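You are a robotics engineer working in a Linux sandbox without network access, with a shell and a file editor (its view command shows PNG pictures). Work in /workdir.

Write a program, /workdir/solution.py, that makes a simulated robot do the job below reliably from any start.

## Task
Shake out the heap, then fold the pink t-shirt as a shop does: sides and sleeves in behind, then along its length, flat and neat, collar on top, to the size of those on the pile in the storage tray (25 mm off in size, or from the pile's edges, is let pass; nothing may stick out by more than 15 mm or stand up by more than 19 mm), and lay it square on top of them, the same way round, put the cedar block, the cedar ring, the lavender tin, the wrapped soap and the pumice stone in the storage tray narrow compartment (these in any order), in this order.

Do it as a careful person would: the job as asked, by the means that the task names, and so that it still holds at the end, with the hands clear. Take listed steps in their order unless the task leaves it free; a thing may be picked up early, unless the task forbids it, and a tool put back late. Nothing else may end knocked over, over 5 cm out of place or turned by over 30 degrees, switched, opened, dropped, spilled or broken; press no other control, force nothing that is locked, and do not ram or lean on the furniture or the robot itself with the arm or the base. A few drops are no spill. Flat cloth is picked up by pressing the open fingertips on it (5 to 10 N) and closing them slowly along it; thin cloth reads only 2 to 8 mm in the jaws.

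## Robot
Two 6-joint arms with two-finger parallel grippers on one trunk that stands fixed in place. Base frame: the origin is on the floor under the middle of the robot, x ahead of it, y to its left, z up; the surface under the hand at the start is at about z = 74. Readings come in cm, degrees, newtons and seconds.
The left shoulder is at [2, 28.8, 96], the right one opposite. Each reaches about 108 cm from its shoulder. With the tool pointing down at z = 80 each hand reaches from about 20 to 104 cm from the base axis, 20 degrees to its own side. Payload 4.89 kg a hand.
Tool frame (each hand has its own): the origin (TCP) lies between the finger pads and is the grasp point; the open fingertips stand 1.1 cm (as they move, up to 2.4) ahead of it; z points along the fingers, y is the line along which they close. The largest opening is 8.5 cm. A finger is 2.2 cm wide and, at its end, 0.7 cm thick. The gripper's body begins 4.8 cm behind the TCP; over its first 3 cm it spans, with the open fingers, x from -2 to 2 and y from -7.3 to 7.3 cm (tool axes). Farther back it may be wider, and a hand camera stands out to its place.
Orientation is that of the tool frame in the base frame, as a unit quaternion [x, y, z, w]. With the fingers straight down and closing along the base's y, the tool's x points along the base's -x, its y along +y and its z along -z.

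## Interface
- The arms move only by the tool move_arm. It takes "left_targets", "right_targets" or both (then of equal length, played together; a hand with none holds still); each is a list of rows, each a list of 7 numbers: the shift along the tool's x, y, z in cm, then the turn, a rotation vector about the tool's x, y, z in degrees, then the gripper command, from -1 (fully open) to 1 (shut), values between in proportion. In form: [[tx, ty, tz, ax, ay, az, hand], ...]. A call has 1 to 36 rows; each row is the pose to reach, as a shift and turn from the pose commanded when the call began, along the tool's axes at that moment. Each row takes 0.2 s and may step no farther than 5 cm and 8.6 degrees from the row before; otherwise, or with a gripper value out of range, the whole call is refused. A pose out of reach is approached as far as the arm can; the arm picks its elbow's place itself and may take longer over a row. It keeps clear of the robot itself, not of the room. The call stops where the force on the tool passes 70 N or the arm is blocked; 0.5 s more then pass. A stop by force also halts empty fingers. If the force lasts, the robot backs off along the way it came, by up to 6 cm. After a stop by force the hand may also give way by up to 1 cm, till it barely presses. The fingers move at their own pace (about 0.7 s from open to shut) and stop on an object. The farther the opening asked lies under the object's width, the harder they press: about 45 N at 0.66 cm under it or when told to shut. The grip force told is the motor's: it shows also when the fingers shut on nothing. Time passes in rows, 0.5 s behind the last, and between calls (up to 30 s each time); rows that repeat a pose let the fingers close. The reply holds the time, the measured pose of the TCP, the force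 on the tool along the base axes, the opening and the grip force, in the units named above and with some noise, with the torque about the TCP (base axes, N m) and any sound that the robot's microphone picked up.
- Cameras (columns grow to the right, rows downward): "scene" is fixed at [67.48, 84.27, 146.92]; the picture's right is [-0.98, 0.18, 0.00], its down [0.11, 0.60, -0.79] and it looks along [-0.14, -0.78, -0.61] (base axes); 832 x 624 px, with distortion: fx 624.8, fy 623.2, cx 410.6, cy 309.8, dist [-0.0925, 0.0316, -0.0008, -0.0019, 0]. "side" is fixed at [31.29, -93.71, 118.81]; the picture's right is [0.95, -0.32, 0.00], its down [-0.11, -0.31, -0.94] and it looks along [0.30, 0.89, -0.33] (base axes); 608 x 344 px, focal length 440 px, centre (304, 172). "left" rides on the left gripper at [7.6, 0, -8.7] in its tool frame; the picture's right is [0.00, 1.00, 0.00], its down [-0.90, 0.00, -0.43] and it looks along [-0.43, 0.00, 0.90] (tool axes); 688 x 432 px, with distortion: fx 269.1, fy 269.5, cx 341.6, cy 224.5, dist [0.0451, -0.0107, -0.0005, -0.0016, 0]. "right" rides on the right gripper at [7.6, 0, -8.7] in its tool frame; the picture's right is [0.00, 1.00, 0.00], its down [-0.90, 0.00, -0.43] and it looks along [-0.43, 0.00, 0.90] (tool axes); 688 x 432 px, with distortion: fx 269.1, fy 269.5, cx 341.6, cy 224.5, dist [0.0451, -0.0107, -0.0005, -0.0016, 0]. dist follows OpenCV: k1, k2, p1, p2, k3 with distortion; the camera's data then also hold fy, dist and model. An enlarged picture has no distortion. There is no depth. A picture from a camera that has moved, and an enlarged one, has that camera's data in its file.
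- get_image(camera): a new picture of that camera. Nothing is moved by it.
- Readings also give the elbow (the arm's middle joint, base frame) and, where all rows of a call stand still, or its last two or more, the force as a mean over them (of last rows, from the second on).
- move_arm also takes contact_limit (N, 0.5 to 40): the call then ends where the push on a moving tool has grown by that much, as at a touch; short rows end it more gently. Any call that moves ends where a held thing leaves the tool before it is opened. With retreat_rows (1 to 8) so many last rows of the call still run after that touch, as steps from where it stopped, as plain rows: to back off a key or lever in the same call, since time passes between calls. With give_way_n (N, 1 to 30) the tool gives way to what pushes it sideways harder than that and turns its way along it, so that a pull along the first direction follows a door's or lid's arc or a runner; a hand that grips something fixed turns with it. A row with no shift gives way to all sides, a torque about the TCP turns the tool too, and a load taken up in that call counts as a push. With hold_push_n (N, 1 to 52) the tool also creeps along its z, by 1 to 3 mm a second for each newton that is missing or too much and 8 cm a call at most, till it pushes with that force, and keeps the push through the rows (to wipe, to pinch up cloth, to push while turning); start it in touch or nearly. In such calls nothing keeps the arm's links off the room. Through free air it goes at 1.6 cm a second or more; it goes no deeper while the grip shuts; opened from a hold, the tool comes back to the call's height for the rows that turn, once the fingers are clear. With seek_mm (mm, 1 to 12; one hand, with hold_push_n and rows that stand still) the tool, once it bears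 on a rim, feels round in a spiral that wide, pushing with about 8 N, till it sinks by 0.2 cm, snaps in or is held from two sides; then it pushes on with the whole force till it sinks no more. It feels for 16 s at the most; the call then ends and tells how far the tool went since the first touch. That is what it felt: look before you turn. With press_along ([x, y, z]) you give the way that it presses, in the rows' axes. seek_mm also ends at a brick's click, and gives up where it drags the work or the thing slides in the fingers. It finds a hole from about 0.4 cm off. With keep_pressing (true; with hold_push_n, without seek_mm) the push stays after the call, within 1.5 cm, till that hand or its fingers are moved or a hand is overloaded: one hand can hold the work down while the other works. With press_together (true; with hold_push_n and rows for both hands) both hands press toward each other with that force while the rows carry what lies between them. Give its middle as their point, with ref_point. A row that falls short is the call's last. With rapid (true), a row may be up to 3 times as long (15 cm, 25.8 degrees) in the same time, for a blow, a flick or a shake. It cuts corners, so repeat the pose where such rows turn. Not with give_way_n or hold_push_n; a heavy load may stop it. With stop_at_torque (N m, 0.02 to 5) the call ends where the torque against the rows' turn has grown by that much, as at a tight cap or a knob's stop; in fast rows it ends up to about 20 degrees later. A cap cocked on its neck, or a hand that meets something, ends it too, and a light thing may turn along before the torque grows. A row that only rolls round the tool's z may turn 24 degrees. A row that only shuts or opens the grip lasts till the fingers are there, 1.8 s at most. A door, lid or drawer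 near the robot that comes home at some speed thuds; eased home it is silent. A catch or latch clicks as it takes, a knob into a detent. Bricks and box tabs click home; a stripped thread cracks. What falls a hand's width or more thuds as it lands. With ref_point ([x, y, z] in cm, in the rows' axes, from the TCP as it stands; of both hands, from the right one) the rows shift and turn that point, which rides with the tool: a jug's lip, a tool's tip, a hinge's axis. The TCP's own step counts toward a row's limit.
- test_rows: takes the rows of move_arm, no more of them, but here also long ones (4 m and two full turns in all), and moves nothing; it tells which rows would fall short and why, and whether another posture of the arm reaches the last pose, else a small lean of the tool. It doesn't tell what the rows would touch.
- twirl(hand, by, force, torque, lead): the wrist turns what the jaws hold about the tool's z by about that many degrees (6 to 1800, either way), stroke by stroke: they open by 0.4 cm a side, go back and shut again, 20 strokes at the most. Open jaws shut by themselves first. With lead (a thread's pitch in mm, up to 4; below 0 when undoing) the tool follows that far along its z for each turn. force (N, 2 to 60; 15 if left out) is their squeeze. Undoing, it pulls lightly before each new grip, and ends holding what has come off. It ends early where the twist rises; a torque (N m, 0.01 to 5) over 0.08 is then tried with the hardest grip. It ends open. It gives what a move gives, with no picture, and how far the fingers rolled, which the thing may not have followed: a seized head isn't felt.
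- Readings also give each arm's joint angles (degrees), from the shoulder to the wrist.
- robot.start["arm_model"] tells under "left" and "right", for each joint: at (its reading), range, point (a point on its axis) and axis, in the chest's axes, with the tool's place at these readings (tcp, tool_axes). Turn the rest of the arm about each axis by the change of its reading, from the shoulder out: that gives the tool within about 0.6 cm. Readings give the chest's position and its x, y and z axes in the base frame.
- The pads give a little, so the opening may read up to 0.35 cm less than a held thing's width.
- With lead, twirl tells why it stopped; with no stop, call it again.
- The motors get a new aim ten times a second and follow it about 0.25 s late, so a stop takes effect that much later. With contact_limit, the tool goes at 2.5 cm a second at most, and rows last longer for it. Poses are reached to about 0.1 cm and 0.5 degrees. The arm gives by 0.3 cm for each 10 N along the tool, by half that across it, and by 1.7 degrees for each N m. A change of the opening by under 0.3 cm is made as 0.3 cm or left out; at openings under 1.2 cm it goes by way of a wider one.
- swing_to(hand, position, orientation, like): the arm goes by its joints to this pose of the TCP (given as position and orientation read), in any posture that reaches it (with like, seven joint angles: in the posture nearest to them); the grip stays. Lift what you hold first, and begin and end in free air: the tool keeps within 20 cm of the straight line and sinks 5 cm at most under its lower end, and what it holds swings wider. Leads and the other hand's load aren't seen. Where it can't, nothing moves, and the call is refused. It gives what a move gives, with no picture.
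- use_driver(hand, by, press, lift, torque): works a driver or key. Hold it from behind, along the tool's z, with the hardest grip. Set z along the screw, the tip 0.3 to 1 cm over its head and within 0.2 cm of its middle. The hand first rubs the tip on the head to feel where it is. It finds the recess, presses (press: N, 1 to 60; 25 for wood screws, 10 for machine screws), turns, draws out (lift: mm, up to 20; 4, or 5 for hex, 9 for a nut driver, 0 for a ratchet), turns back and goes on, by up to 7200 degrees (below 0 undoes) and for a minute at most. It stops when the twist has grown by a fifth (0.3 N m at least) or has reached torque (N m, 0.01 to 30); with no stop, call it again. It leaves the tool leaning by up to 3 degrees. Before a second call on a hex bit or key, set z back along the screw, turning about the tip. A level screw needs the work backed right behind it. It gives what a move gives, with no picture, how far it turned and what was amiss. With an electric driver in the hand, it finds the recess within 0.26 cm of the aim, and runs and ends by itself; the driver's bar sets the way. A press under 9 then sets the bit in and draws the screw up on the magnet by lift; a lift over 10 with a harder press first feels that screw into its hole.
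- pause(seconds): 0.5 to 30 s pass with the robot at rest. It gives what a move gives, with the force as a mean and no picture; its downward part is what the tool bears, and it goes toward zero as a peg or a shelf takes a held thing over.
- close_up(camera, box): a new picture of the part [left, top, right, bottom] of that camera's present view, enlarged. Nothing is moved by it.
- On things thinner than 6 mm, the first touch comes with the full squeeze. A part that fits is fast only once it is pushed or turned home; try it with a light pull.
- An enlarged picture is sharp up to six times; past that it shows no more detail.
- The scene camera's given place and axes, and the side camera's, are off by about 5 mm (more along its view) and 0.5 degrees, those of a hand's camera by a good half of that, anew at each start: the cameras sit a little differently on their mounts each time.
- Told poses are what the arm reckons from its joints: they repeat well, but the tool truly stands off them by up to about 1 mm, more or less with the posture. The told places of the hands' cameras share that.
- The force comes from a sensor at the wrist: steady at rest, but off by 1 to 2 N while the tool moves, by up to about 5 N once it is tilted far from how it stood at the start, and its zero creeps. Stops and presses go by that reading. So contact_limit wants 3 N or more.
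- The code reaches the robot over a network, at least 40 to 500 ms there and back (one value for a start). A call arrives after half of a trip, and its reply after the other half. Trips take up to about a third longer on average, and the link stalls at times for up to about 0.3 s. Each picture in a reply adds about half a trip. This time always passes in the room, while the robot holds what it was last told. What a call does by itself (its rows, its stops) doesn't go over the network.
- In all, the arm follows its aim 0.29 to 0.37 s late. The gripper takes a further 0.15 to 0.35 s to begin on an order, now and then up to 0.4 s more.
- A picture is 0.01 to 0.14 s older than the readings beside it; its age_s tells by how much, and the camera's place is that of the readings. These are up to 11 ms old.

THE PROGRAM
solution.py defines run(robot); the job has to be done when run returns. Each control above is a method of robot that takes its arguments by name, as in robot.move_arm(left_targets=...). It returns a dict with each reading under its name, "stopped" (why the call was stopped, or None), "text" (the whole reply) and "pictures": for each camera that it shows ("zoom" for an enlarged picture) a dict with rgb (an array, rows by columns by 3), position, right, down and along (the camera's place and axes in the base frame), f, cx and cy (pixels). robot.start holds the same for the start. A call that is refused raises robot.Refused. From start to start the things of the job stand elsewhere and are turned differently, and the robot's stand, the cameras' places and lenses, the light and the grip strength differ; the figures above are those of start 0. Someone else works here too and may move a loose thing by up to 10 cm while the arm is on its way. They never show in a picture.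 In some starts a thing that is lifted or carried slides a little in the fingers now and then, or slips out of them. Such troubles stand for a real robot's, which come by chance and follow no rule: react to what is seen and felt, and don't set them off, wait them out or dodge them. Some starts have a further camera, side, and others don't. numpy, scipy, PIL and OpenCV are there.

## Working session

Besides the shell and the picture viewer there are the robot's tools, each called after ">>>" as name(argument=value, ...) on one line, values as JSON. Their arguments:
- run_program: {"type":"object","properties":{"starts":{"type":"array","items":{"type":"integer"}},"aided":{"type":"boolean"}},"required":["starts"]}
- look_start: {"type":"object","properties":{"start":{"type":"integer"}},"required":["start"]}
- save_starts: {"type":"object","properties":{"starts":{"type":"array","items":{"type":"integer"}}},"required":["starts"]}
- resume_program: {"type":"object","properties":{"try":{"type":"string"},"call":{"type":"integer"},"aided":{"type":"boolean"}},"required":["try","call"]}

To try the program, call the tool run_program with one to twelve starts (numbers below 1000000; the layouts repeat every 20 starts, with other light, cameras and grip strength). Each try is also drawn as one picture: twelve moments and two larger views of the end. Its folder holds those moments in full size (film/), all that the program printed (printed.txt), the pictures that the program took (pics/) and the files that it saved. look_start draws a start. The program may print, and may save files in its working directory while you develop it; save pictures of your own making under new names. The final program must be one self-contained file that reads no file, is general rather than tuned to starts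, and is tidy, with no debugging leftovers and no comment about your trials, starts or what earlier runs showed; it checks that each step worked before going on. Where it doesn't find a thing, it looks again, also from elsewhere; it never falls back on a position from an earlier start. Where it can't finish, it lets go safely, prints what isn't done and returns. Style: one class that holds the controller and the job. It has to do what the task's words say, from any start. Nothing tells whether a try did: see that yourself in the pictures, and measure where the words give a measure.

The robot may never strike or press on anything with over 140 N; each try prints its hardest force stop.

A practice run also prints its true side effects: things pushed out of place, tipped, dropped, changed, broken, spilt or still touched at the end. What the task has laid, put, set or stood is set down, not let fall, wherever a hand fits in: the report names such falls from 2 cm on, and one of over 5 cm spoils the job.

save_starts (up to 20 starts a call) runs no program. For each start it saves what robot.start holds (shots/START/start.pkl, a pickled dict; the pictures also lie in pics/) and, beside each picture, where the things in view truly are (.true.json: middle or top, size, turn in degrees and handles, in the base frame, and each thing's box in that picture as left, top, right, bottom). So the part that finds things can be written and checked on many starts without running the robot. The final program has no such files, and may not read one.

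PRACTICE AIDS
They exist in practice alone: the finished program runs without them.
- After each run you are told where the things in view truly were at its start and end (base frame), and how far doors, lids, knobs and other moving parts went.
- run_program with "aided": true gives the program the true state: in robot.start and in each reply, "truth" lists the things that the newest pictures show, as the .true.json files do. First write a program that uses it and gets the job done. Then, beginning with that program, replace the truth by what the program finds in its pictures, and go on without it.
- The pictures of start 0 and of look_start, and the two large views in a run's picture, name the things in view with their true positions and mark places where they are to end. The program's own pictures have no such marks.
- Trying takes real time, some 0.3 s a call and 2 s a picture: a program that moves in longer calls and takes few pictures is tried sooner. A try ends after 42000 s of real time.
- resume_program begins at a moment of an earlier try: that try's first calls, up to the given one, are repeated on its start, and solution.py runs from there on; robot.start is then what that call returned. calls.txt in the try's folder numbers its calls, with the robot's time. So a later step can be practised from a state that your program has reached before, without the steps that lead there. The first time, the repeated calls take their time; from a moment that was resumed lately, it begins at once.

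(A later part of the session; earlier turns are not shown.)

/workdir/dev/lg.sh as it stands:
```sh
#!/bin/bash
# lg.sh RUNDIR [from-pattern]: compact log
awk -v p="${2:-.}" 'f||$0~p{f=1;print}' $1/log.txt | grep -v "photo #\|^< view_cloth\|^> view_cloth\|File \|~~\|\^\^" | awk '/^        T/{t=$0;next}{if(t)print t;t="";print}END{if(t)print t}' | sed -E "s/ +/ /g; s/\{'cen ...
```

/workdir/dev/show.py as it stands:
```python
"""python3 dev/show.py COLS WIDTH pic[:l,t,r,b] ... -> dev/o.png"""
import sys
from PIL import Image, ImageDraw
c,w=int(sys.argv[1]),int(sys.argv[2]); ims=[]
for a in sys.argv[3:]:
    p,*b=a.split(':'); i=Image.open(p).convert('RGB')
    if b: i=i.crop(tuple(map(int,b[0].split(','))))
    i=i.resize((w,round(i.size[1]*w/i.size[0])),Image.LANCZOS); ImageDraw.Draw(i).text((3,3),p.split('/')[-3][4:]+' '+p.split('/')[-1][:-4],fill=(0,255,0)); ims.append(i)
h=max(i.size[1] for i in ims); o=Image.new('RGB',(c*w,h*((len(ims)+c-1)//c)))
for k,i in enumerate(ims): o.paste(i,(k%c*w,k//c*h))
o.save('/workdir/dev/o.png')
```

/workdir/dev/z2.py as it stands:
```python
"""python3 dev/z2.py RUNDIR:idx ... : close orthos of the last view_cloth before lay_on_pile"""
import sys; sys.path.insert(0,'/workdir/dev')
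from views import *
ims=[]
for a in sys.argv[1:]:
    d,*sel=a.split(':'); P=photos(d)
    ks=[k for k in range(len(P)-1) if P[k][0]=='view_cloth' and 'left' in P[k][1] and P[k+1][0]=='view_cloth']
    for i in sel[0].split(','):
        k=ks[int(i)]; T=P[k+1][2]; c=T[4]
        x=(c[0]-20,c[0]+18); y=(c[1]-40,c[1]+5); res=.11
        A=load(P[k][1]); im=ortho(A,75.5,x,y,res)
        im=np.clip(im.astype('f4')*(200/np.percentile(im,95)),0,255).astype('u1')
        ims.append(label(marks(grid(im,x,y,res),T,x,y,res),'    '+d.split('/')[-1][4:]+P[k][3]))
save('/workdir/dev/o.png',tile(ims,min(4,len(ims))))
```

```bash
cd /workdir && for d in runs/016_start79 runs/017_start96 runs/017_start80 runs/017_start82; do echo == $d; dev/lg.sh $d "> fold_hem" | head -24 | awk '/> measure_fold/{exit}{print}' | grep -v "> end_of\|> release\|> fold_hem\|> pinch" | sed -E 's/F\[[^]]*\]//g; s/top_z.*//; s/^ [0-9]+s c[0-9.]+//; s/ g[0-9]+//g' | cut -c1-130 | head -17; done
```

```text
== runs/016_start79
< end_of ([44.1 -23.9 90.1] 10.9) 
< end_of ([44.0 43.4 90.1] 10.3) 
< fit_part ([43.0 -22.7 88.8] 0.063) 
 #142 n13 | l [55.3 -23.1 75.9 -0.2 -11.5 1.7] e1.9  w5.6 | r [33.1 -22.1 74.4 0.1 -0.2 4.4]  w5.01 
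 T ([50.3 -23.5 75.1] [33.8 -20.7 75.9] [51.4 30.3 74.7] [38.7 26.1 75.7] [45.2 43.5 74.2]) 
 #143 n13 {hold_push_n:9} | l [55.3 -19.4 74.6 0.7 -12.0 12.1] e0.7  w1.37 | r [33.3 -20.2 74.4 0.5 -0.2 10.2]  w1.4 
 T ([51.2 -22.2 74.9] [33.9 -20.0 75.7] [51.4 30.3 74.7] [38.7 26.1 75.7] [45.2 43.5 74.2]) 
 #144 n1 | l [55.3 -19.3 74.4 0.6 -12.0 12.4]  w0.31 | r [33.3 -20.1 74.5 -0.1 0.2 10.4]  w0.67 
 T ([51.9 -22.1 75.1] [33.9 -20.2 75.8] [51.4 30.3 74.7] [38.7 26.1 75.7] [45.2 43.5 74.2]) 
 #145 n26 | l [55.5 5.3 91.4 0.2 -12.3 -0.0] e0.5  w0.31 | r [32.6 5.3 91.4 0.5 -0.1 -0.2] e0.5  w0.59 
 T ([50.8 4.1 93.2] [33.2 5.5 92.9] [51.2 20.2 74.7] [38.5 15.8 75.7] [44.6 33.3 74.2]) 
< fit_part ([41.7 -32.2 87.9] 0.260) 
 #148 n12 | l [54.9 24.3 76.1 -0.1 -12.0 -19.1]  w0.31 | r [32.3 24.2 76.0 0.2 0.2 -19.3]  w0.59 
 T ([50.2 23.9 77.7] [32.8 24.9 77.3] [51.2 20.8 74.5] [38.5 16.9 75.6] [44.6 33.8 74.2]) 
 #150 n7 | l [56.0 26.0 92.0 0.2 -12.0 -0.1]  w3.0 | r [32.3 25.9 92.0 0.2 -0.0 0.1]  w3.0 
 T ([51.0 27.7 75.4] [33.1 26.6 75.0] [51.2 20.8 74.5] [38.5 16.8 75.6] [44.6 33.7 74.2]) 
 #151 n8 | l [54.1 29.1 116.8 -90.1 -0.2 0.1]  w8.51 | r [53.9 -9.7 116.9 89.9 -0.0 -0.2]  w8.51 
== runs/017_start96
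< end_of ([44.8 -4.9 92.4] 11.0) 
< end_of ([42.0 62.4 92.4] 9.2) 
< fit_part ([41.8 -4.8 88.0] 0.159) 
 #97 n13 | l [55.6 -2.8 74.6 2.0 -12.1 4.2]  w4.96 | r [33.9 -3.7 74.2 2.8 -0.1 4.0]  w5.04 
 T ([49.8 -4.4 75.0] [39.2 -5.1 74.7] [48.4 46.1 75.6] [36.3 45.4 76.1] [44.6 61.3 74.2]) 
 #98 n13 {hold_push_n:9} | l [55.5 -0.8 74.4 2.8 -12.2 9.8] e0.5  w1.44 | r [33.7 -1.5 74.1 2.5 -0.6 10.4] e0.7  w1.44 
 T ([50.4 -3.5 76.2] [37.1 -4.1 75.7] [48.4 46.1 75.6] [36.3 45.4 76.1] [44.6 61.3 74.2]) 
 #99 n1 | l [55.5 -0.6 74.4 2.7 -12.4 9.8]  w0.67 | r [33.7 -1.4 74.2 2.5 -0.4 10.7]  w0.77 
 T ([50.7 -3.1 76.3] [37.2 -3.6 75.8] [48.4 46.1 75.6] [36.3 45.4 76.1] [44.6 61.3 74.2]) 
 #100 n32 | l [55.6 5.1 91.0 2.7 -12.1 0.2]  w0.64 | r [33.0 4.2 90.9 2.3 -0.1 -0.3]  w0.4 
 T ([50.5 4.5 93.8] [35.7 2.4 92.2] [49.1 19.2 75.6] [36.9 17.9 76.1] [44.5 34.2 74.2]) 
< fit_part ([45.2 -31.8 91.1] 0.256) 
 #102 n12 | l [53.8 24.4 76.0 2.2 -11.4 -16.8]  w0.64 | r [31.0 23.5 76.0 2.2 0.7 -17.0]  w0.4 
 T ([48.6 24.5 78.8] [33.7 22.1 77.8] [49.1 20.1 74.8] [36.6 19.9 75.6] [44.6 34.7 74.2]) 
 #103 n7 | l [54.7 25.8 92.0 2.5 -11.4 -0.3]  w3.04 | r [31.0 24.9 92.0 2.1 0.7 0.0]  w3.01 
 T ([48.0 28.0 75.9] [35.7 28.0 76.3] [49.1 20.0 74.9] [36.7 19.8 75.8] [44.6 34.7 74.2]) 
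 #104 n8 | l [53.6 47.5 116.9 -90.2 0.0 0.0]  w8.51 | r [53.6 8.7 116.8 90.3 -0.1 0.1]  w8.51 
== runs/017_start80
< end_of ([45.5 -16.4 94.8] 11.0) 
< end_of ([39.9 51.0 94.8] 8.7) 
< fit_part ([40.7 -15.8 88.1] 0.273) 
 #112 n13 | l [56.2 -11.8 74.3 5.0 -12.2 4.2]  w4.96 | r [34.3 -13.7 74.4 4.6 -0.4 4.1]  w4.99 
 T ([50.3 -15.1 74.9] [38.3 -14.8 74.6] [47.8 35.6 75.4] [38.1 33.3 75.6] [43.8 50.5 74.2]) 
 #113 n13 {hold_push_n:9} | l [55.9 -9.9 74.6 4.6 -12.8 10.1]  w1.36 | r [34.1 -11.6 74.2 4.8 -0.8 10.3] e0.6  w1.43 
 T ([51.3 -14.1 75.2] [37.8 -13.1 75.0] [47.8 35.6 75.4] [38.1 33.3 75.6] [43.8 50.5 74.2]) 
 #114 n1 | l [55.9 -9.8 74.5 4.6 -12.7 10.2]  w0.4 | r [34.2 -11.5 74.2 4.8 -0.7 10.7]  w0.78 
 T ([51.9 -13.9 75.0] [37.9 -12.6 75.2] [47.8 35.6 75.3] [38.2 33.3 75.6] [43.8 50.5 74.2]) 
 #115 n28 | l [55.0 6.0 90.7 4.8 -12.2 -0.1]  w0.4 | r [32.4 4.1 90.6 4.8 -0.2 -0.5]  w0.59 
 T ([51.2 2.4 90.6] [36.2 3.5 91.3] [49.4 19.9 75.4] [39.6 16.9 75.8] [43.8 34.5 74.2]) 
< fit_part ([42.4 -32.7 90.3] 0.302) 
 #117 n11 | l [51.1 24.3 76.1 4.7 -10.4 -18.8]  w0.4 | r [28.6 22.3 76.0 4.8 1.6 -18.5]  w0.59 
 T ([47.0 21.2 78.4] [32.4 22.0 77.1] [49.8 21.4 74.5] [39.4 18.2 75.5] [43.7 35.0 74.2]) 
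 #118 n6 | l [52.0 25.8 92.0 4.7 -10.6 0.1]  w3.01 | r [28.5 24.0 92.0 4.5 1.6 -0.1]  w3.01 
 T ([45.4 23.7 78.9] [31.7 26.7 76.4] [49.8 21.4 74.7] [39.5 18.2 75.6] [43.7 35.0 74.2]) 
 #119 n8 | l [53.5 37.8 116.8 -90.1 0.3 -0.0]  w8.49 | r [53.6 -0.9 116.8 90.2 -0.2 -0.0]  w8.49 
== runs/017_start82
< end_of ([52.1 -23.2 94.9] 11.6) 
< end_of ([47.0 44.4 94.9] 9.6) 
< fit_part ([42.7 -22.6 84.5] 0.130) 
 #107 n13 | l [63.2 -19.1 74.4 4.6 -12.2 4.1]  w5.0 | r [40.1 -21.0 74.5 4.8 -0.5 4.1]  w4.96 
 T ([61.7 -22.3 74.8] [46.9 -20.5 74.7] [51.9 28.3 75.9] [44.6 23.2 78.0] [49.3 43.3 74.2]) 
 #108 n13 {hold_push_n:9} | l [63.2 -17.1 74.7 5.1 -12.6 10.0]  w1.43 | r [40.2 -19.0 74.1 4.7 -0.9 10.1] e0.7  w1.36 
 T ([61.6 -18.5 74.7] [46.7 -20.2 74.7] [51.9 28.3 75.9] [44.6 23.2 78.0] [49.3 43.3 74.2]) 
 #109 n1 | l [63.2 -17.0 74.7 5.3 -13.0 10.2]  w0.65 | r [40.2 -18.9 74.2 4.7 -0.5 10.4]  w0.54 
 T ([62.0 -17.6 74.6] [46.6 -20.0 75.3] [51.9 28.3 75.9] [44.6 23.2 78.0] [49.3 43.3 74.2]) 
 #110 n24 | l [61.3 10.9 90.9 4.6 -12.1 0.4]  w0.61 | r [37.3 8.9 90.7 5.0 -0.3 -0.4]  w0.48 
 T ([60.1 10.3 90.8] [44.0 8.7 91.8] [52.3 24.5 75.9] [45.1 18.6 77.6] [48.1 39.1 74.2]) 
< fit_part ([44.3 -27.6 87.6] 0.308) 
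 #112 n11 | l [58.0 29.4 76.0 5.0 -10.1 -18.6]  w0.68 | r [34.0 27.4 76.1 4.9 1.6 -18.4]  w0.48 
 T ([56.8 28.5 76.2] [40.3 29.7 77.0] [52.8 26.3 75.1] [44.6 23.2 76.3] [47.8 39.8 74.4]) 
 #113 n7 | l [58.8 30.9 92.0 4.9 -10.3 0.1]  w2.96 | r [33.9 28.9 92.0 4.7 1.5 0.2]  w2.99 
 T ([56.4 30.0 77.2] [40.1 30.4 75.8] [52.7 26.3 75.4] [44.6 23.0 76.5] [47.8 39.9 74.4]) 
 #114 n8 | l [59.0 31.4 116.9 -90.0 0.3 0.0]  w8.53 | r [59.0 -7.4 116.8 90.2 -0.0 0.3]  w8.53 
```

```bash
cd /workdir && diff <(sed -n '/def fold_second_side/,/def abreast/p' dev/main_v6.py) <(sed -n '/def fold_second_side/,/def abreast/p' dev/main.py); for d in runs/016_start75 runs/016_start79 runs/017_start96 runs/017_start80; do echo == $d; dev/lg.sh $d "> fold_second_side" | head -30 | awk '/> fold_hem/{exit}{print}' | grep -v "> end_of\|> release\|> fold_\|> pinch\|> meas" | sed -E 's/F\[[^]]*\]//g; s/top_z.*//; s/^ [0-9]+s c[0-9.]+//; s/ g[0-9]+//g' | cut -c1-130 | awk 'NR==1||NR==3||NR==6||NR>=8' | head -14; done
```

```text
13c13
<         if miss > 1.0 or not 4 < -corner < 15:
---
>         if miss > 0.7 or abs(by_sleeve[2] - fold[2]) > 11 or not 4 < -corner < 15:
== runs/016_start75
< fit_part ([49.4 -5.0 91.2] 0.193) 
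 T ([73.9 -4.3 74.2] [42.9 -6.2 75.7] [56.7 47.5 75.0] [83.6 49.5 74.1] [48.1 61.1 74.2]) 
 #121 n1 | l [78.7 49.0 74.2 -89.1 -6.5 -0.2]  w0.31 | r [71.1 -2.6 74.0 91.1 -7.1 -0.5]  w0.68 
 #122 n20 | l [47.7 48.3 75.4 -88.7 29.5 1.0]  w0.31 | r [57.3 -2.9 75.0 91.4 35.0 0.7] e0.5  w0.28 
 T ([57.3 -4.5 75.2] [43.0 -6.2 75.7] [56.1 47.1 75.4] [48.8 49.4 75.2] [48.2 61.1 74.2]) 
 #124 n7 | l [45.1 48.2 92.0 -89.0 23.8 -0.3]  w3.04 | r [54.4 -3.0 92.0 91.0 35.2 0.1]  w3.01 
 T ([56.6 -4.8 75.3] [43.0 -6.2 75.7] [56.1 47.1 75.4] [49.1 49.4 75.5] [48.2 61.0 74.2]) 
> smooth_cuff ([41.7 46.5] [49.1 34.7]) 
 #125 n19 | l [43.5 40.2 85.1 -147.8 -20.9 -13.4]  w7.01 
 T ([56.6 -4.8 75.4] [43.0 -6.2 75.7] [56.0 46.9 75.5] [44.4 45.6 75.9] [48.2 61.0 74.2]) 
 #126 n6 | l [58.1 47.0 116.8 -90.0 -0.2 -0.1]  w8.53 | r [58.0 8.1 116.8 90.2 0.0 -0.0]  w8.53 
< measure_fold ([48.7 28.3 91.9] [69.8 27.5]) 
 widths [27.8 28. 28. 28. 28. 27.8 27.8 27.5 27.5 27.5 27.3 27. 26.8 26.5
 26.5]
== runs/016_start79
< fit_part ([40.3 -22.2 85.7] 0.130) 
 T ([67.1 -23.7 74.2] [33.8 -21.2 77.3] [51.6 30.4 75.1] [77.5 27.8 74.1] [45.2 43.7 74.2]) 
 #133 n1 | l [74.6 28.5 74.0 -90.9 -6.6 -0.0]  w0.36 | r [65.5 -21.0 74.0 88.9 -7.2 -0.0]  w0.67 
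 #134 n20 | l [44.5 29.0 75.2 -90.8 30.0 -0.4]  w0.36 | r [52.0 -20.9 75.1 89.2 35.0 -0.3]  w0.31 
 T ([51.6 -23.6 76.3] [33.9 -21.2 77.3] [51.7 30.2 74.7] [44.0 28.1 75.9] [45.4 43.5 74.2]) 
 #136 n7 | l [41.9 29.0 92.0 -90.8 22.3 0.0]  w3.05 | r [49.1 -20.9 92.0 89.2 35.0 -0.3]  w3.0 
 T ([50.3 -23.5 75.1] [33.9 -21.2 77.3] [51.4 30.3 74.7] [43.2 27.9 76.1] [45.2 43.5 74.2]) 
> smooth_cuff ([38.5 27.2] [46.2 15.5]) 
 #137 n19 | l [40.3 20.7 85.3 -146.5 -20.9 -13.8]  w7.0 
 T ([50.3 -23.5 75.1] [33.9 -21.2 77.3] [51.4 30.3 74.7] [38.7 26.1 75.7] [45.2 43.5 74.2]) 
 #138 n6 | l [54.1 29.1 116.7 -90.2 -0.3 0.2]  w8.51 | r [53.9 -9.8 116.9 90.0 0.2 0.2]  w8.51 
< measure_fold ([44.3 10.7 90.1] [69.3 28.1]) 
 widths [27.5 28.3 28.5 28.8 28.8 29. 29.3 29.3 28.3 28. 27.8 27.5 27.3 27.
 27. ]
== runs/017_start96
< fit_part ([45.8 -5.5 90.6] 0.253) 
 T ([67.4 -4.3 74.2] [39.3 -5.0 74.7] [50.6 48.2 74.8] [79.6 48.0 74.1] [44.6 61.7 74.2]) 
 #90 n1 | l [75.6 48.1 74.1 -90.0 -6.7 -0.1]  w0.4 | r [66.3 -1.2 74.0 89.7 -7.0 0.0]  w0.32 
 #91 n22 | l [42.8 48.3 75.3 -90.3 18.5 -0.1]  w0.4 | r [51.9 -1.4 75.0 90.2 34.8 0.5] e0.5  w0.29 
 T ([51.4 -4.5 75.3] [39.2 -5.1 74.7] [50.2 47.7 75.3] [42.9 48.3 75.2] [44.8 61.6 74.2]) 
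 #92 n7 | l [41.2 48.3 92.0 -90.4 14.8 -0.1]  w3.01 | r [49.0 -1.4 92.1 90.1 34.9 -0.5]  w3.01 
 T ([49.8 -4.4 75.0] [39.2 -5.1 74.7] [50.3 47.8 75.3] [43.7 48.7 76.1] [44.8 61.6 74.2]) 
> smooth_cuff ([36.7 46.6] [43.8 34.5]) 
 #93 n19 | l [38.2 40.1 85.1 -149.8 -21.5 -12.5]  w7.01 
 T ([49.8 -4.4 75.0] [39.2 -5.1 74.7] [48.4 46.1 75.6] [36.3 45.4 76.1] [44.6 61.3 74.2]) 
 #94 n6 | l [53.6 47.5 116.9 -89.8 -0.1 0.2]  w8.51 | r [53.4 8.7 116.9 89.8 -0.1 0.2]  w8.51 
< measure_fold ([43.5 29.3 92.4] [68.5 28.0]) 
 widths [28.1 28.3 28.6 28.6 28.6 28.5 28.3 27.8 27.6 27. 26.3 25.8 25.3 24.8
 24.5]
== runs/017_start80
< fit_part ([39.5 -13.2 85.2] 0.207) 
 T ([67.9 -14.6 74.2] [38.3 -14.7 74.6] [51.0 38.5 74.7] [77.7 37.4 74.1] [44.7 52.0 74.2]) 
 #105 n1 | l [74.3 37.1 74.1 -89.5 -6.9 -0.1]  w0.43 | r [66.1 -12.3 74.0 90.7 -7.1 0.0]  w0.37 
 #106 n20 | l [42.7 36.8 75.1 -89.5 16.1 0.1]  w0.43 | r [51.9 -12.4 75.2 90.6 34.9 0.5]  w0.37 
 T ([51.3 -15.0 76.2] [38.3 -14.8 74.6] [50.2 37.9 74.8] [42.8 37.1 75.0] [44.6 51.7 74.2]) 
 #107 n7 | l [41.3 36.8 92.0 -89.5 14.0 0.1]  w3.04 | r [49.0 -12.3 92.0 90.5 34.8 -0.4]  w3.04 
 T ([50.3 -15.0 74.9] [38.3 -14.8 74.6] [50.3 37.9 74.8] [43.3 37.1 75.3] [44.6 51.7 74.2]) 
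> smooth_cuff ([36.9 34.8] [45.3 23.6]) 
 #108 n19 | l [39.2 28.5 85.2 -143.2 -19.7 -14.6]  w7.04 
 T ([50.3 -15.0 74.9] [38.3 -14.8 74.6] [47.8 35.6 75.4] [38.1 33.3 75.6] [43.8 50.5 74.2]) 
 #109 n6 | l [53.5 38.0 116.7 -90.1 -0.1 -0.4]  w8.53 | r [53.4 -1.0 116.8 90.1 0.2 0.0]  w8.53 
< measure_fold ([43.0 18.0 94.8] [69.1 27.2]) 
 widths [27.7 28.2 28.2 28.4 28.2 27.9 27.7 27.4 26.8 26.4 25.4 24.9 24.6 24.1
 23.8]
```

```bash
cd /workdir && sed -e 's/x=(c\[0\]-20,c\[0\]+18); y=(c\[1\]-40,c\[1\]+5)/x=(c[0]-19,c[0]+19); y=(c[1]-40,c[1]+5)/' -i dev/z2.py; python3 dev/z2.py runs/015_start42:5 runs/015_start56:4 runs/016_start75:4 runs/016_start79:5 runs/017_start80:4 runs/017_start82:5 runs/017_start96:4
```

```text
(no output)
```

View /workdir/dev/o.png

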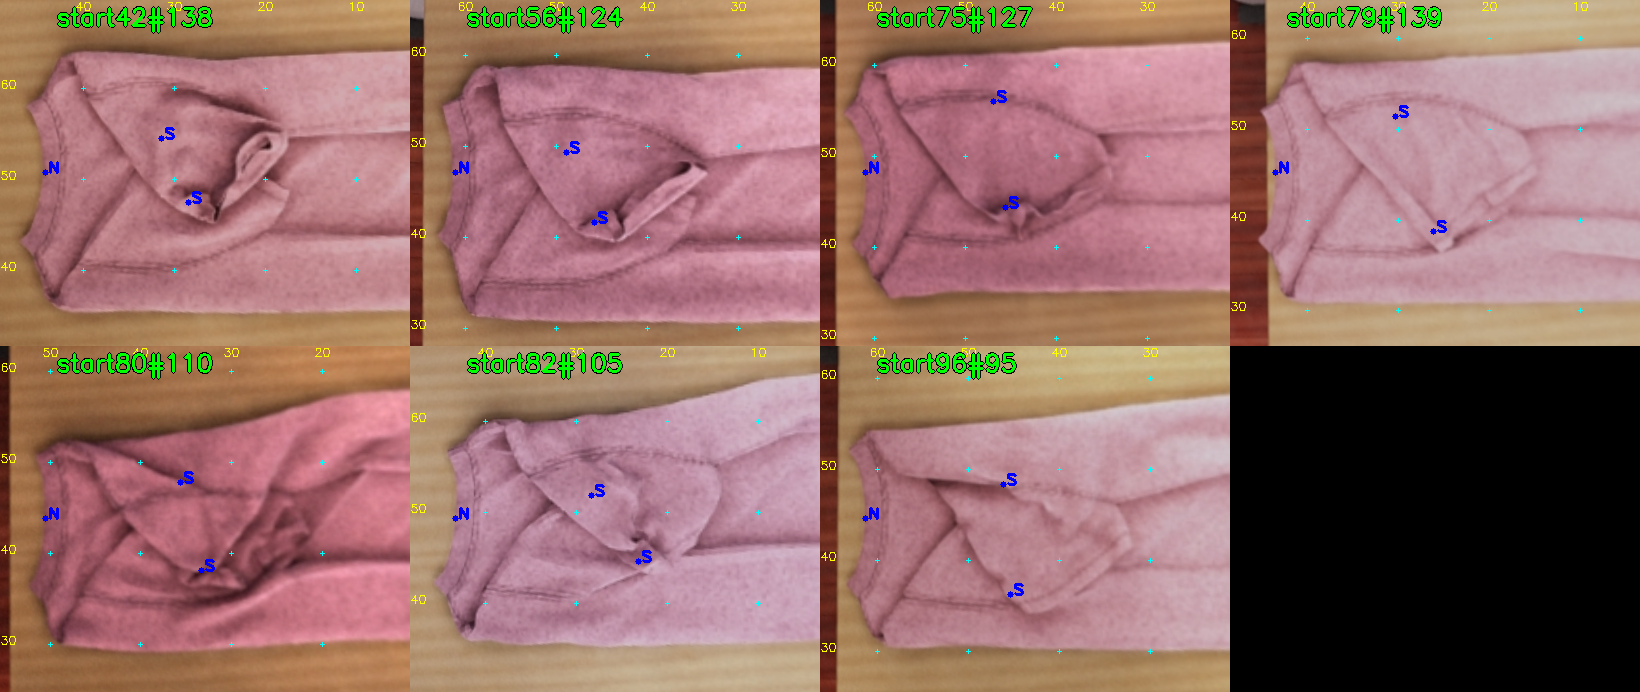

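```bash
cd /workdir && cat dev/t13.py | head -50; ls runs/015_start42/pics | tail -42 | grep png | tr '\n' ' '; grep -n "view_pile\|photo" runs/015_start56/log.txt | tail -22 | tr '\n' ' '
```

```text
from cases import *
from main import *
def pic(J,p): return dict(J.develop({a:b for a,b in load(p).items() if not isinstance(b,str)}),shut=False)
ims=[]
for d in sys.argv[1:]:
    J=job(d); P=[p for p in photos(d) if p[0]=='view_pile']
    P=[P[i:i+2] for i in range(0,len(P),3)][:5]
    level={'016_start75':77.9,'016_start79':78.8}.get(d[5:])
    for a,b in P:
        pics=[pic(J,a[1]),pic(J,b[1])]; cloth,h=J.read_pile(pics); J.view_pile=lambda:(cloth,h)
        if level is None: level=np.median(h); print(d,'level',level); continue
        try: r=np.round(J.judge_pile(level),1)
        except RuntimeError as e: r=e
        print(d,a[3],r,'median %.1f max %.1f'%(np.median(h)-level,np.percentile(h,99.8)-level))
        local=J.grid((-26,26),(-22,22)); H=np.zeros(local.shape[:2]); idx=np.round((cloth-local[0,0])/.25).astype(int); H[idx[:,0],idx[:,1]]=np.maximum(h-level,.3)
        im=cv2.applyColorMap(np.clip(H/6*255,0,255).astype('u1'),cv2.COLORMAP_TURBO)[...,::-1].copy()
        u,v,_=J.project(pics[0],J.to_world(J.pile,local),PILE_TOP+1); rgb=cv2.remap(pics[0]['rgb'],u,v,cv2.INTER_LINEAR)
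        out=[]
        for i in (rgb,im):
            i=cv2.resize(i,None,fx=1.1,fy=1.1); c=((np.array([[-18.6,-14.3],[18.6,14.3]])-local[0,0])/.25*1.1).astype(int)[:,::-1]; cv2.rectangle(i,tuple(c[0].tolist()),tuple(c[1].tolist()),(255,255,255),1); out.append(i[::-1,::-1].copy())
        ims.append(label(np.hstack(out),d[-2:]+a[3]))
save('dev/o.png',tile(ims,4))
229_right.png 234_right.png 236_right.png 245_right.png 247_right.png 256_right.png 258_right.png 260_right.png 269_right.png 271_right.png 273_right.png 278_right.png 281_right.png 289_right.png 291_right.png 294_right.png 296_right.png 298_right.png 306_right.png 309_left.png 318_left.png 341:   photo #176 snap 342:   photo #177 snap 345:   photo #182 right 347:   photo #185 right 350:   photo #190 right 355:   photo #192 right 359:   photo #194 right 370:   photo #202 right 376:   photo #204 right 380:   photo #206 right 391:   photo #214 right 397:   photo #216 right 401:   photo #218 right 412:   photo #226 right 418:   photo #228 right 422:   photo #230 right 433:   photo #238 right 439:   photo #240 right 443:   photo #242 right 454:   photo #250 right 462:   photo #253 left 472:   photo #260 left 
```

```bash
cd /workdir && python3 dev/t13.py runs/016_start75 runs/016_start79 2>&1 | tail -12
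```

```text
runs/016_start75 #156 [3.1 1.4 2. ] median 2.6 max 4.6
runs/016_start75 #167 [3.1 1.4 1.8] median 2.6 max 5.3
runs/016_start75 #178 [2.1 1.8 2.8] median 2.3 max 5.6
runs/016_start75 #189 [0.5 2.3 3.8] median 2.6 max 6.8
runs/016_start75 #269 [0.5 2.3 4. ] median 2.6 max 6.6
runs/016_start79 #168 [4.6 0.8 1.8] median 3.2 max 7.0
runs/016_start79 #179 [3.1 1.1 2.2] median 2.7 max 6.2
runs/016_start79 #190 [2.  1.8 2.2] median 3.0 max 6.5
runs/016_start79 #201 [-0.9  1.7  4.2] median 2.7 max 7.7
```

View /workdir/dev/o.png

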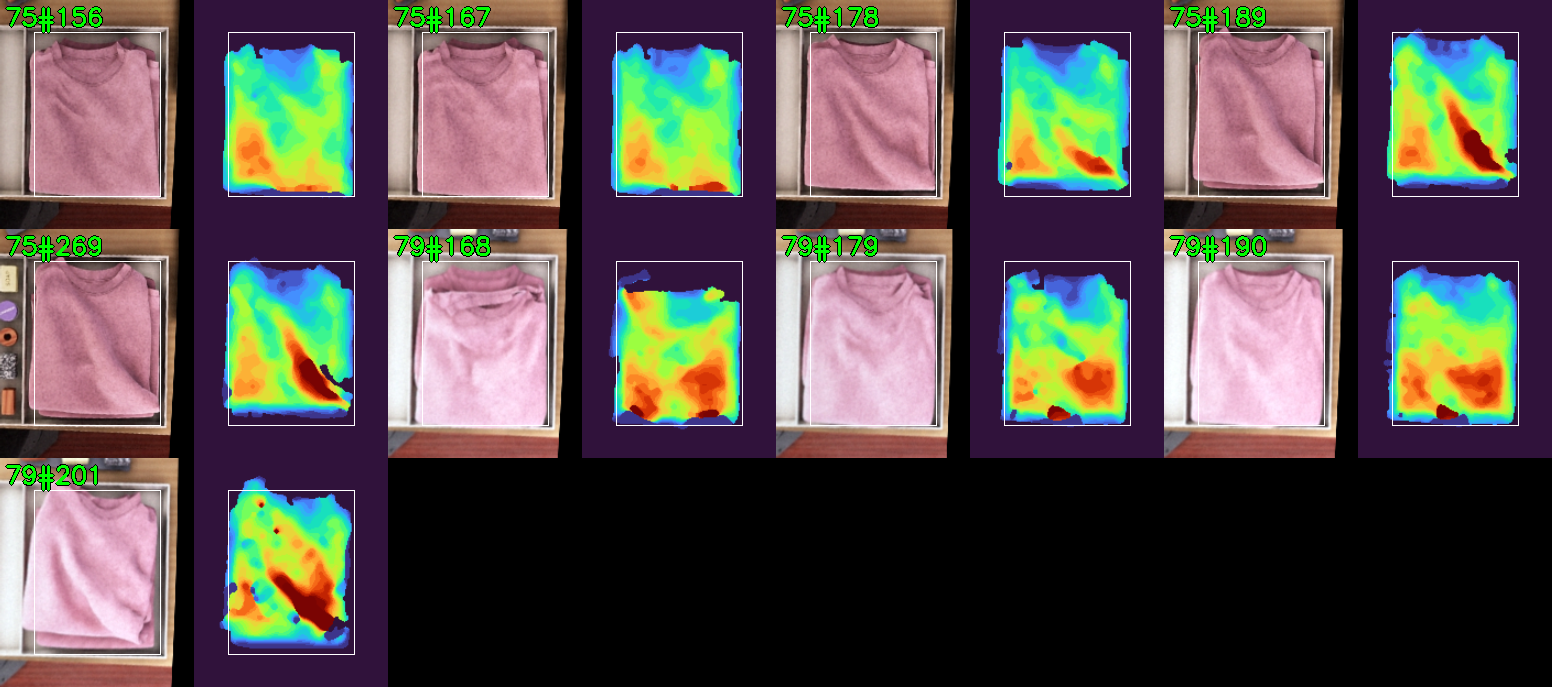

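```bash
cd /workdir && dev/lg.sh runs/017_start96 "> neaten" | head -40 | grep -v "view_pile\|> judge" | sed -E 's/^ [0-9]+s c[0-9.]+//; s/ g[0-9]+//g' | cut -c1-175 | sed -n 5,24p; ls runs/017_start90/pics/*.png | xargs -n1 basename | tr '\n' ' '; python3 dev/show.py 4 420 runs/017_start90/pics/0{1,2,3,4}*_left.png
```

```text
< judge_pile (2.0 6.5 3.5) 
< neaten False 
 PAT
 #148 n7 | l [39.2 -26.3 98.3 93.3 -3.1 -1.3] F[0.5 0.0 0.3] w8.48 | r [40.3 -44.5 98.4 93.5 0.1 -0.1] F[-0.4 0.6 0.2] w8.51 
 #149 n3 | l [39.2 -26.6 85.4 93.3 -3.7 -1.4] F[0.4 -0.1 0.5] w6.0 | r [40.3 -44.5 85.4 93.5 0.0 -0.0] F[0.2 0.7 0.0] w6.08 
 #150 n15 {contact_limit:8} stopped in row 15 (left hand): the force on the tool changed by as muc | l [39.2 -26.5 79.0 93.3 -3.4 -1.2] e0.6 F[0.5 0.8 4.4] w6.08 | r [40.3 -44
 T ([22.8 -19.9 69.5] [33.5 -51.9 78.3] [44.1 -49.4 78.4] [40.9 -32.7 80.0] [63.5 -30.2 78.6]) top_z: 85.2, lies_open: 0.34}
 #151 n7 | l [39.1 -26.4 85.2 93.3 -3.2 -1.2] F[0.4 0.8 0.2] w6.05 | r [40.2 -44.5 85.3 93.5 -0.0 0.3] F[0.1 0.9 -0.9] w6.08 
 T ([22.8 -19.9 69.5] [33.4 -51.9 78.0] [44.1 -49.4 78.4] [40.8 -32.7 80.0] [63.5 -30.2 78.6]) top_z: 85.3, lies_open: 0.34}
 #152 n1 | l [35.8 -26.8 85.3 93.3 -8.6 -3.1] F[0.5 0.4 0.5] w6.0 | r [36.8 -44.7 85.4 93.0 -0.1 -0.4] F[0.2 1.1 -0.5] w6.08 
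 #153 n14 {contact_limit:8} stopped in row 14 (left hand): the force on the tool changed by as muc | l [35.9 -26.7 79.5 93.3 -8.3 -3.2] e1.1 F[1.3 0.3 4.6] w6.11 | r [36.8 -44
 T ([22.8 -19.9 69.5] [33.3 -52.0 78.3] [44.1 -49.4 78.4] [40.8 -32.6 79.9] [63.5 -30.2 78.6]) top_z: 85.1, lies_open: 0.34}
 #154 n7 | l [35.6 -26.7 85.3 93.3 -8.9 -3.4] F[0.5 0.8 0.3] w6.05 | r [36.7 -44.7 85.4 93.3 0.0 -0.2] F[-0.3 1.0 -0.6] w6.08 
 T ([22.8 -19.9 69.5] [33.4 -52.0 78.2] [44.1 -49.4 78.4] [40.8 -32.7 80.0] [63.5 -30.2 78.6]) top_z: 85.2, lies_open: 0.34}
 #155 n6 | l [48.2 13.1 99.0 93.1 -0.3 -0.0] F[0.0 0.6 0.3] w6.0 | r [36.7 -44.7 91.4 93.3 0.0 -0.2] F[-0.1 1.0 -0.7] w6.08 
 #156 n6 | r [51.1 -25.0 119.8 90.0 0.2 -9.4] F[0.1 0.4 -0.3] w8.51 
 #158 n3 | r [44.2 -31.9 119.7 90.0 0.1 -9.3] F[-0.2 0.8 -0.3] w8.51 
< judge_pile (1.9 6.5 3.5) 
 good False
 #164 n14 | l [48.1 73.2 115.8 -90.1 0.1 -0.2] F[0.1 0.7 0.2] w8.51 
000_left.png 000_right.png 000_scene.png 000_side.png 002_left.png 003_right.png 006_left.png 007_right.png 009_right.png 012_left.png 014_left.png 016_left.png 019_left.png 021_left.png 023_left.png 035_left.png 037_left.png 039_left.png 043_left.png 044_right.png 048_left.png 050_left.png 053_left.png 
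```

View /workdir/dev/o.png

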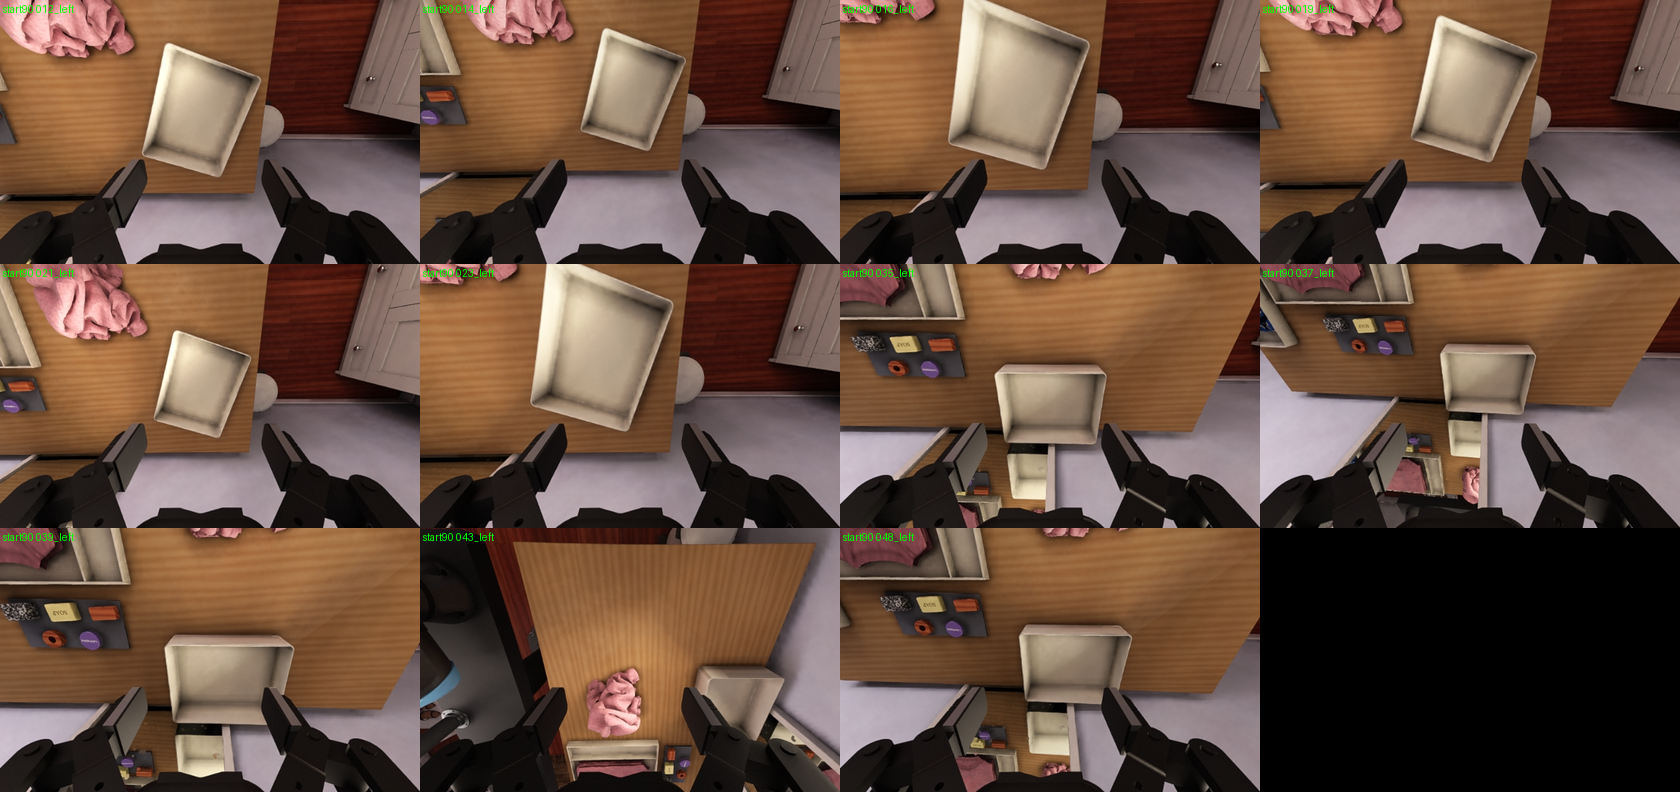

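```bash
cd /workdir && cat dev/cases.py | head -40; cat dev/vis.py | head -30; ls runs | wc -l; ls shots | wc -l
```

```text
"""all view_cloth pairs of given runs as (name, job, pictures, truth)"""
import sys,re,glob,pickle; sys.path.insert(0,'/workdir/dev')
from views import *
import main
def job(d):
    J=main.ShirtJob.__new__(main.ShirtJob); J.holding=set(); J.tub=None
    for l in open(d+'/log.txt'):
        m=re.match(r'([\d.]+) ([\d.]+) ([\d.]+) \[(.*?)\] \[(.*?)\] \[(.*?)\]',l)
        if m:
            J.near,J.far,J.left_edge=map(float,m.groups()[:3]); J.pile,J.pile_size,J.tray=(np.array(g.split(),float) for g in m.groups()[3:])
            J.tub=np.array([J.far-12.1,J.middle-14,180.]); return J
def cases(dirs):
    for d in dirs:
        J=job(d) or job('runs/009_'+d.split('_')[-1]); P=photos(d)
        for k in range(len(P)-1):
            if P[k][0]=='view_cloth' and 'left' in P[k][1] and P[k+1][0]=='view_cloth':
                pics={h:dict(J.develop({a:b for a,b in load(P[k+i][1]).items() if not isinstance(b,str)}),shut=False) for i,h in enumerate(('left','right'))}
                yield d.split('/')[-1].replace('_start','s')[1:]+P[k][3],J,pics,P[k+1][2]
def shirt_view(J,pic,place,l=(44,72),w=(-30,30),res=.15):
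    G=J.grid(l,w,res)[::-1,::-1]; u,v,_=J.project(pic,J.to_world(place,G),74.4)
    return cv2.remap(pic['rgb'],u,v,cv2.INTER_LINEAR)
import json, numpy as np, cv2
def load(p):
    p=p.replace('.png','')
    d=json.load(open(p+'.json')); d={k:(np.array(v,float) if isinstance(v,list) else v) for k,v in d.items()}
    d['rgb']=cv2.imread(p+'.png')[:,:,::-1].copy(); return d
def project(c,P):
    D=np.asarray(P,float)-c['position']; z=D@c['along']; zz=np.where(z>1e-3,z,1e-3); x=D@c['right']/zz; y=D@c['down']/zz
    ok=(z>1)&(x*x+y*y<2.6)
    if 'dist' in c and c['dist'] is not None:
        k1,k2,p1,p2,k3=c['dist']; r=x*x+y*y; s=1+r*(k1+r*(k2+r*k3))
        x,y=x*s+2*p1*x*y+p2*(r+2*x*x),y*s+p1*(r+2*y*y)+2*p2*x*y
    u=c['cx']+c['f']*x; v=c['cy']+c.get('fy',c['f'])*y
    return np.where(ok,u,-1e4),np.where(ok,v,-1e4)
def ortho(c,z=74,x=(10,115),y=(-105,75),res=.2):
    xs=np.arange(x[1],x[0],-res); ys=np.arange(y[1],y[0],-res)
    X,Y=np.meshgrid(xs,ys,indexing='ij'); u,v=project(c,np.stack([X,Y,np.full_like(X,z)],-1))
    return cv2.remap(c['rgb'],u.astype('f4'),v.astype('f4'),cv2.INTER_LINEAR)
def grid(im,x=(10,115),y=(-105,75),res=.2,step=10):
    im=im.copy()
    for a in range(int(np.ceil(x[0]/step))*step,int(x[1]),step):
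        r=int((x[1]-a)/res); cv2.putText(im,str(a),(0,r),0,.4,(255,255,0),1)
        for b in range(int(np.ceil(y[0]/step))*step,int(y[1]),step):
            cv2.drawMarker(im,(int((y[1]-b)/res),r),(0,255,255),0,5)
    for b in range(int(np.ceil(y[0]/step))*step,int(y[1]),step): cv2.putText(im,str(b),(int((y[1]-b)/res)-8,10),0,.4,(255,255,0),1)
    return im
def save(p,im): cv2.imwrite(p,np.ascontiguousarray(im[:,:,::-1]))
def tile(ims,cols,w=None):
    if w: ims=[cv2.resize(i,(w,int(i.shape[0]*w/i.shape[1])),interpolation=cv2.INTER_AREA) for i in ims]
    H=max(i.shape[0] for i in ims); W=max(i.shape[1] for i in ims); rows=-(-len(ims)//cols)
    o=np.zeros((rows*H,cols*W,3),'u1')
77
20
```

```bash
cd /workdir; ls; ls dev runs | head -120; wc -l dev/main.py
```

```text
dev
pics
runs
shots
solution.py
start0
dev:
base.py
cases.py
col.py
dry.py
dry2.py
dry3.py
dry4.py
ed.py
ev.sh
gaps.py
k2.py
k3.py
k4.py
k5.py
kin.py
lg.sh
main.py
main_v1.py
main_v2.py
main_v3.py
main_v4.py
main_v5.py
main_v6.py
main_v7.py
mock.py
o.png
o2.png
off.py
p1.py
p2.py
p3.py
p4.py
pw.py
r7.py
rel.py
rel2.py
scenes0.png
scenes1.png
scenes2.png
scenes3.png
show.py
surv.py
t1.py
t10.py
t11.py
t12.py
t13.py
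t14.py
t15.py
t16.py
t17.py
t2.py
t3.py
t4.py
t5.py
t6.py
t7.py
t8.py
t9.py
th.py
th2.py
tl.py
truth.py
v0.png
v1.png
v2.png
views.py
vis.py
wrap.py
x1.py
x2.py
x3.py
x4.py
x5.py
x6.py
x7.py
x8.py
z1.py
z2.py

runs:
002_start0
003_start11
003_start13
003_start14
003_start15
003_start17
003_start18
003_start19
003_start2
003_start3
003_start4
003_start6
003_start7
004_start0
004_start10
004_start15
004_start3
004_start7
004_start8
005_start0
005_start1
005_start12
005_start19
005_start2
005_start5
006_start16
006_start27
006_start33
006_start4
006_start48
006_start9
007_start0
007_start1
007_start16
007_start19
007_start2
007_start9
008_start0
1393 dev/main.py
```

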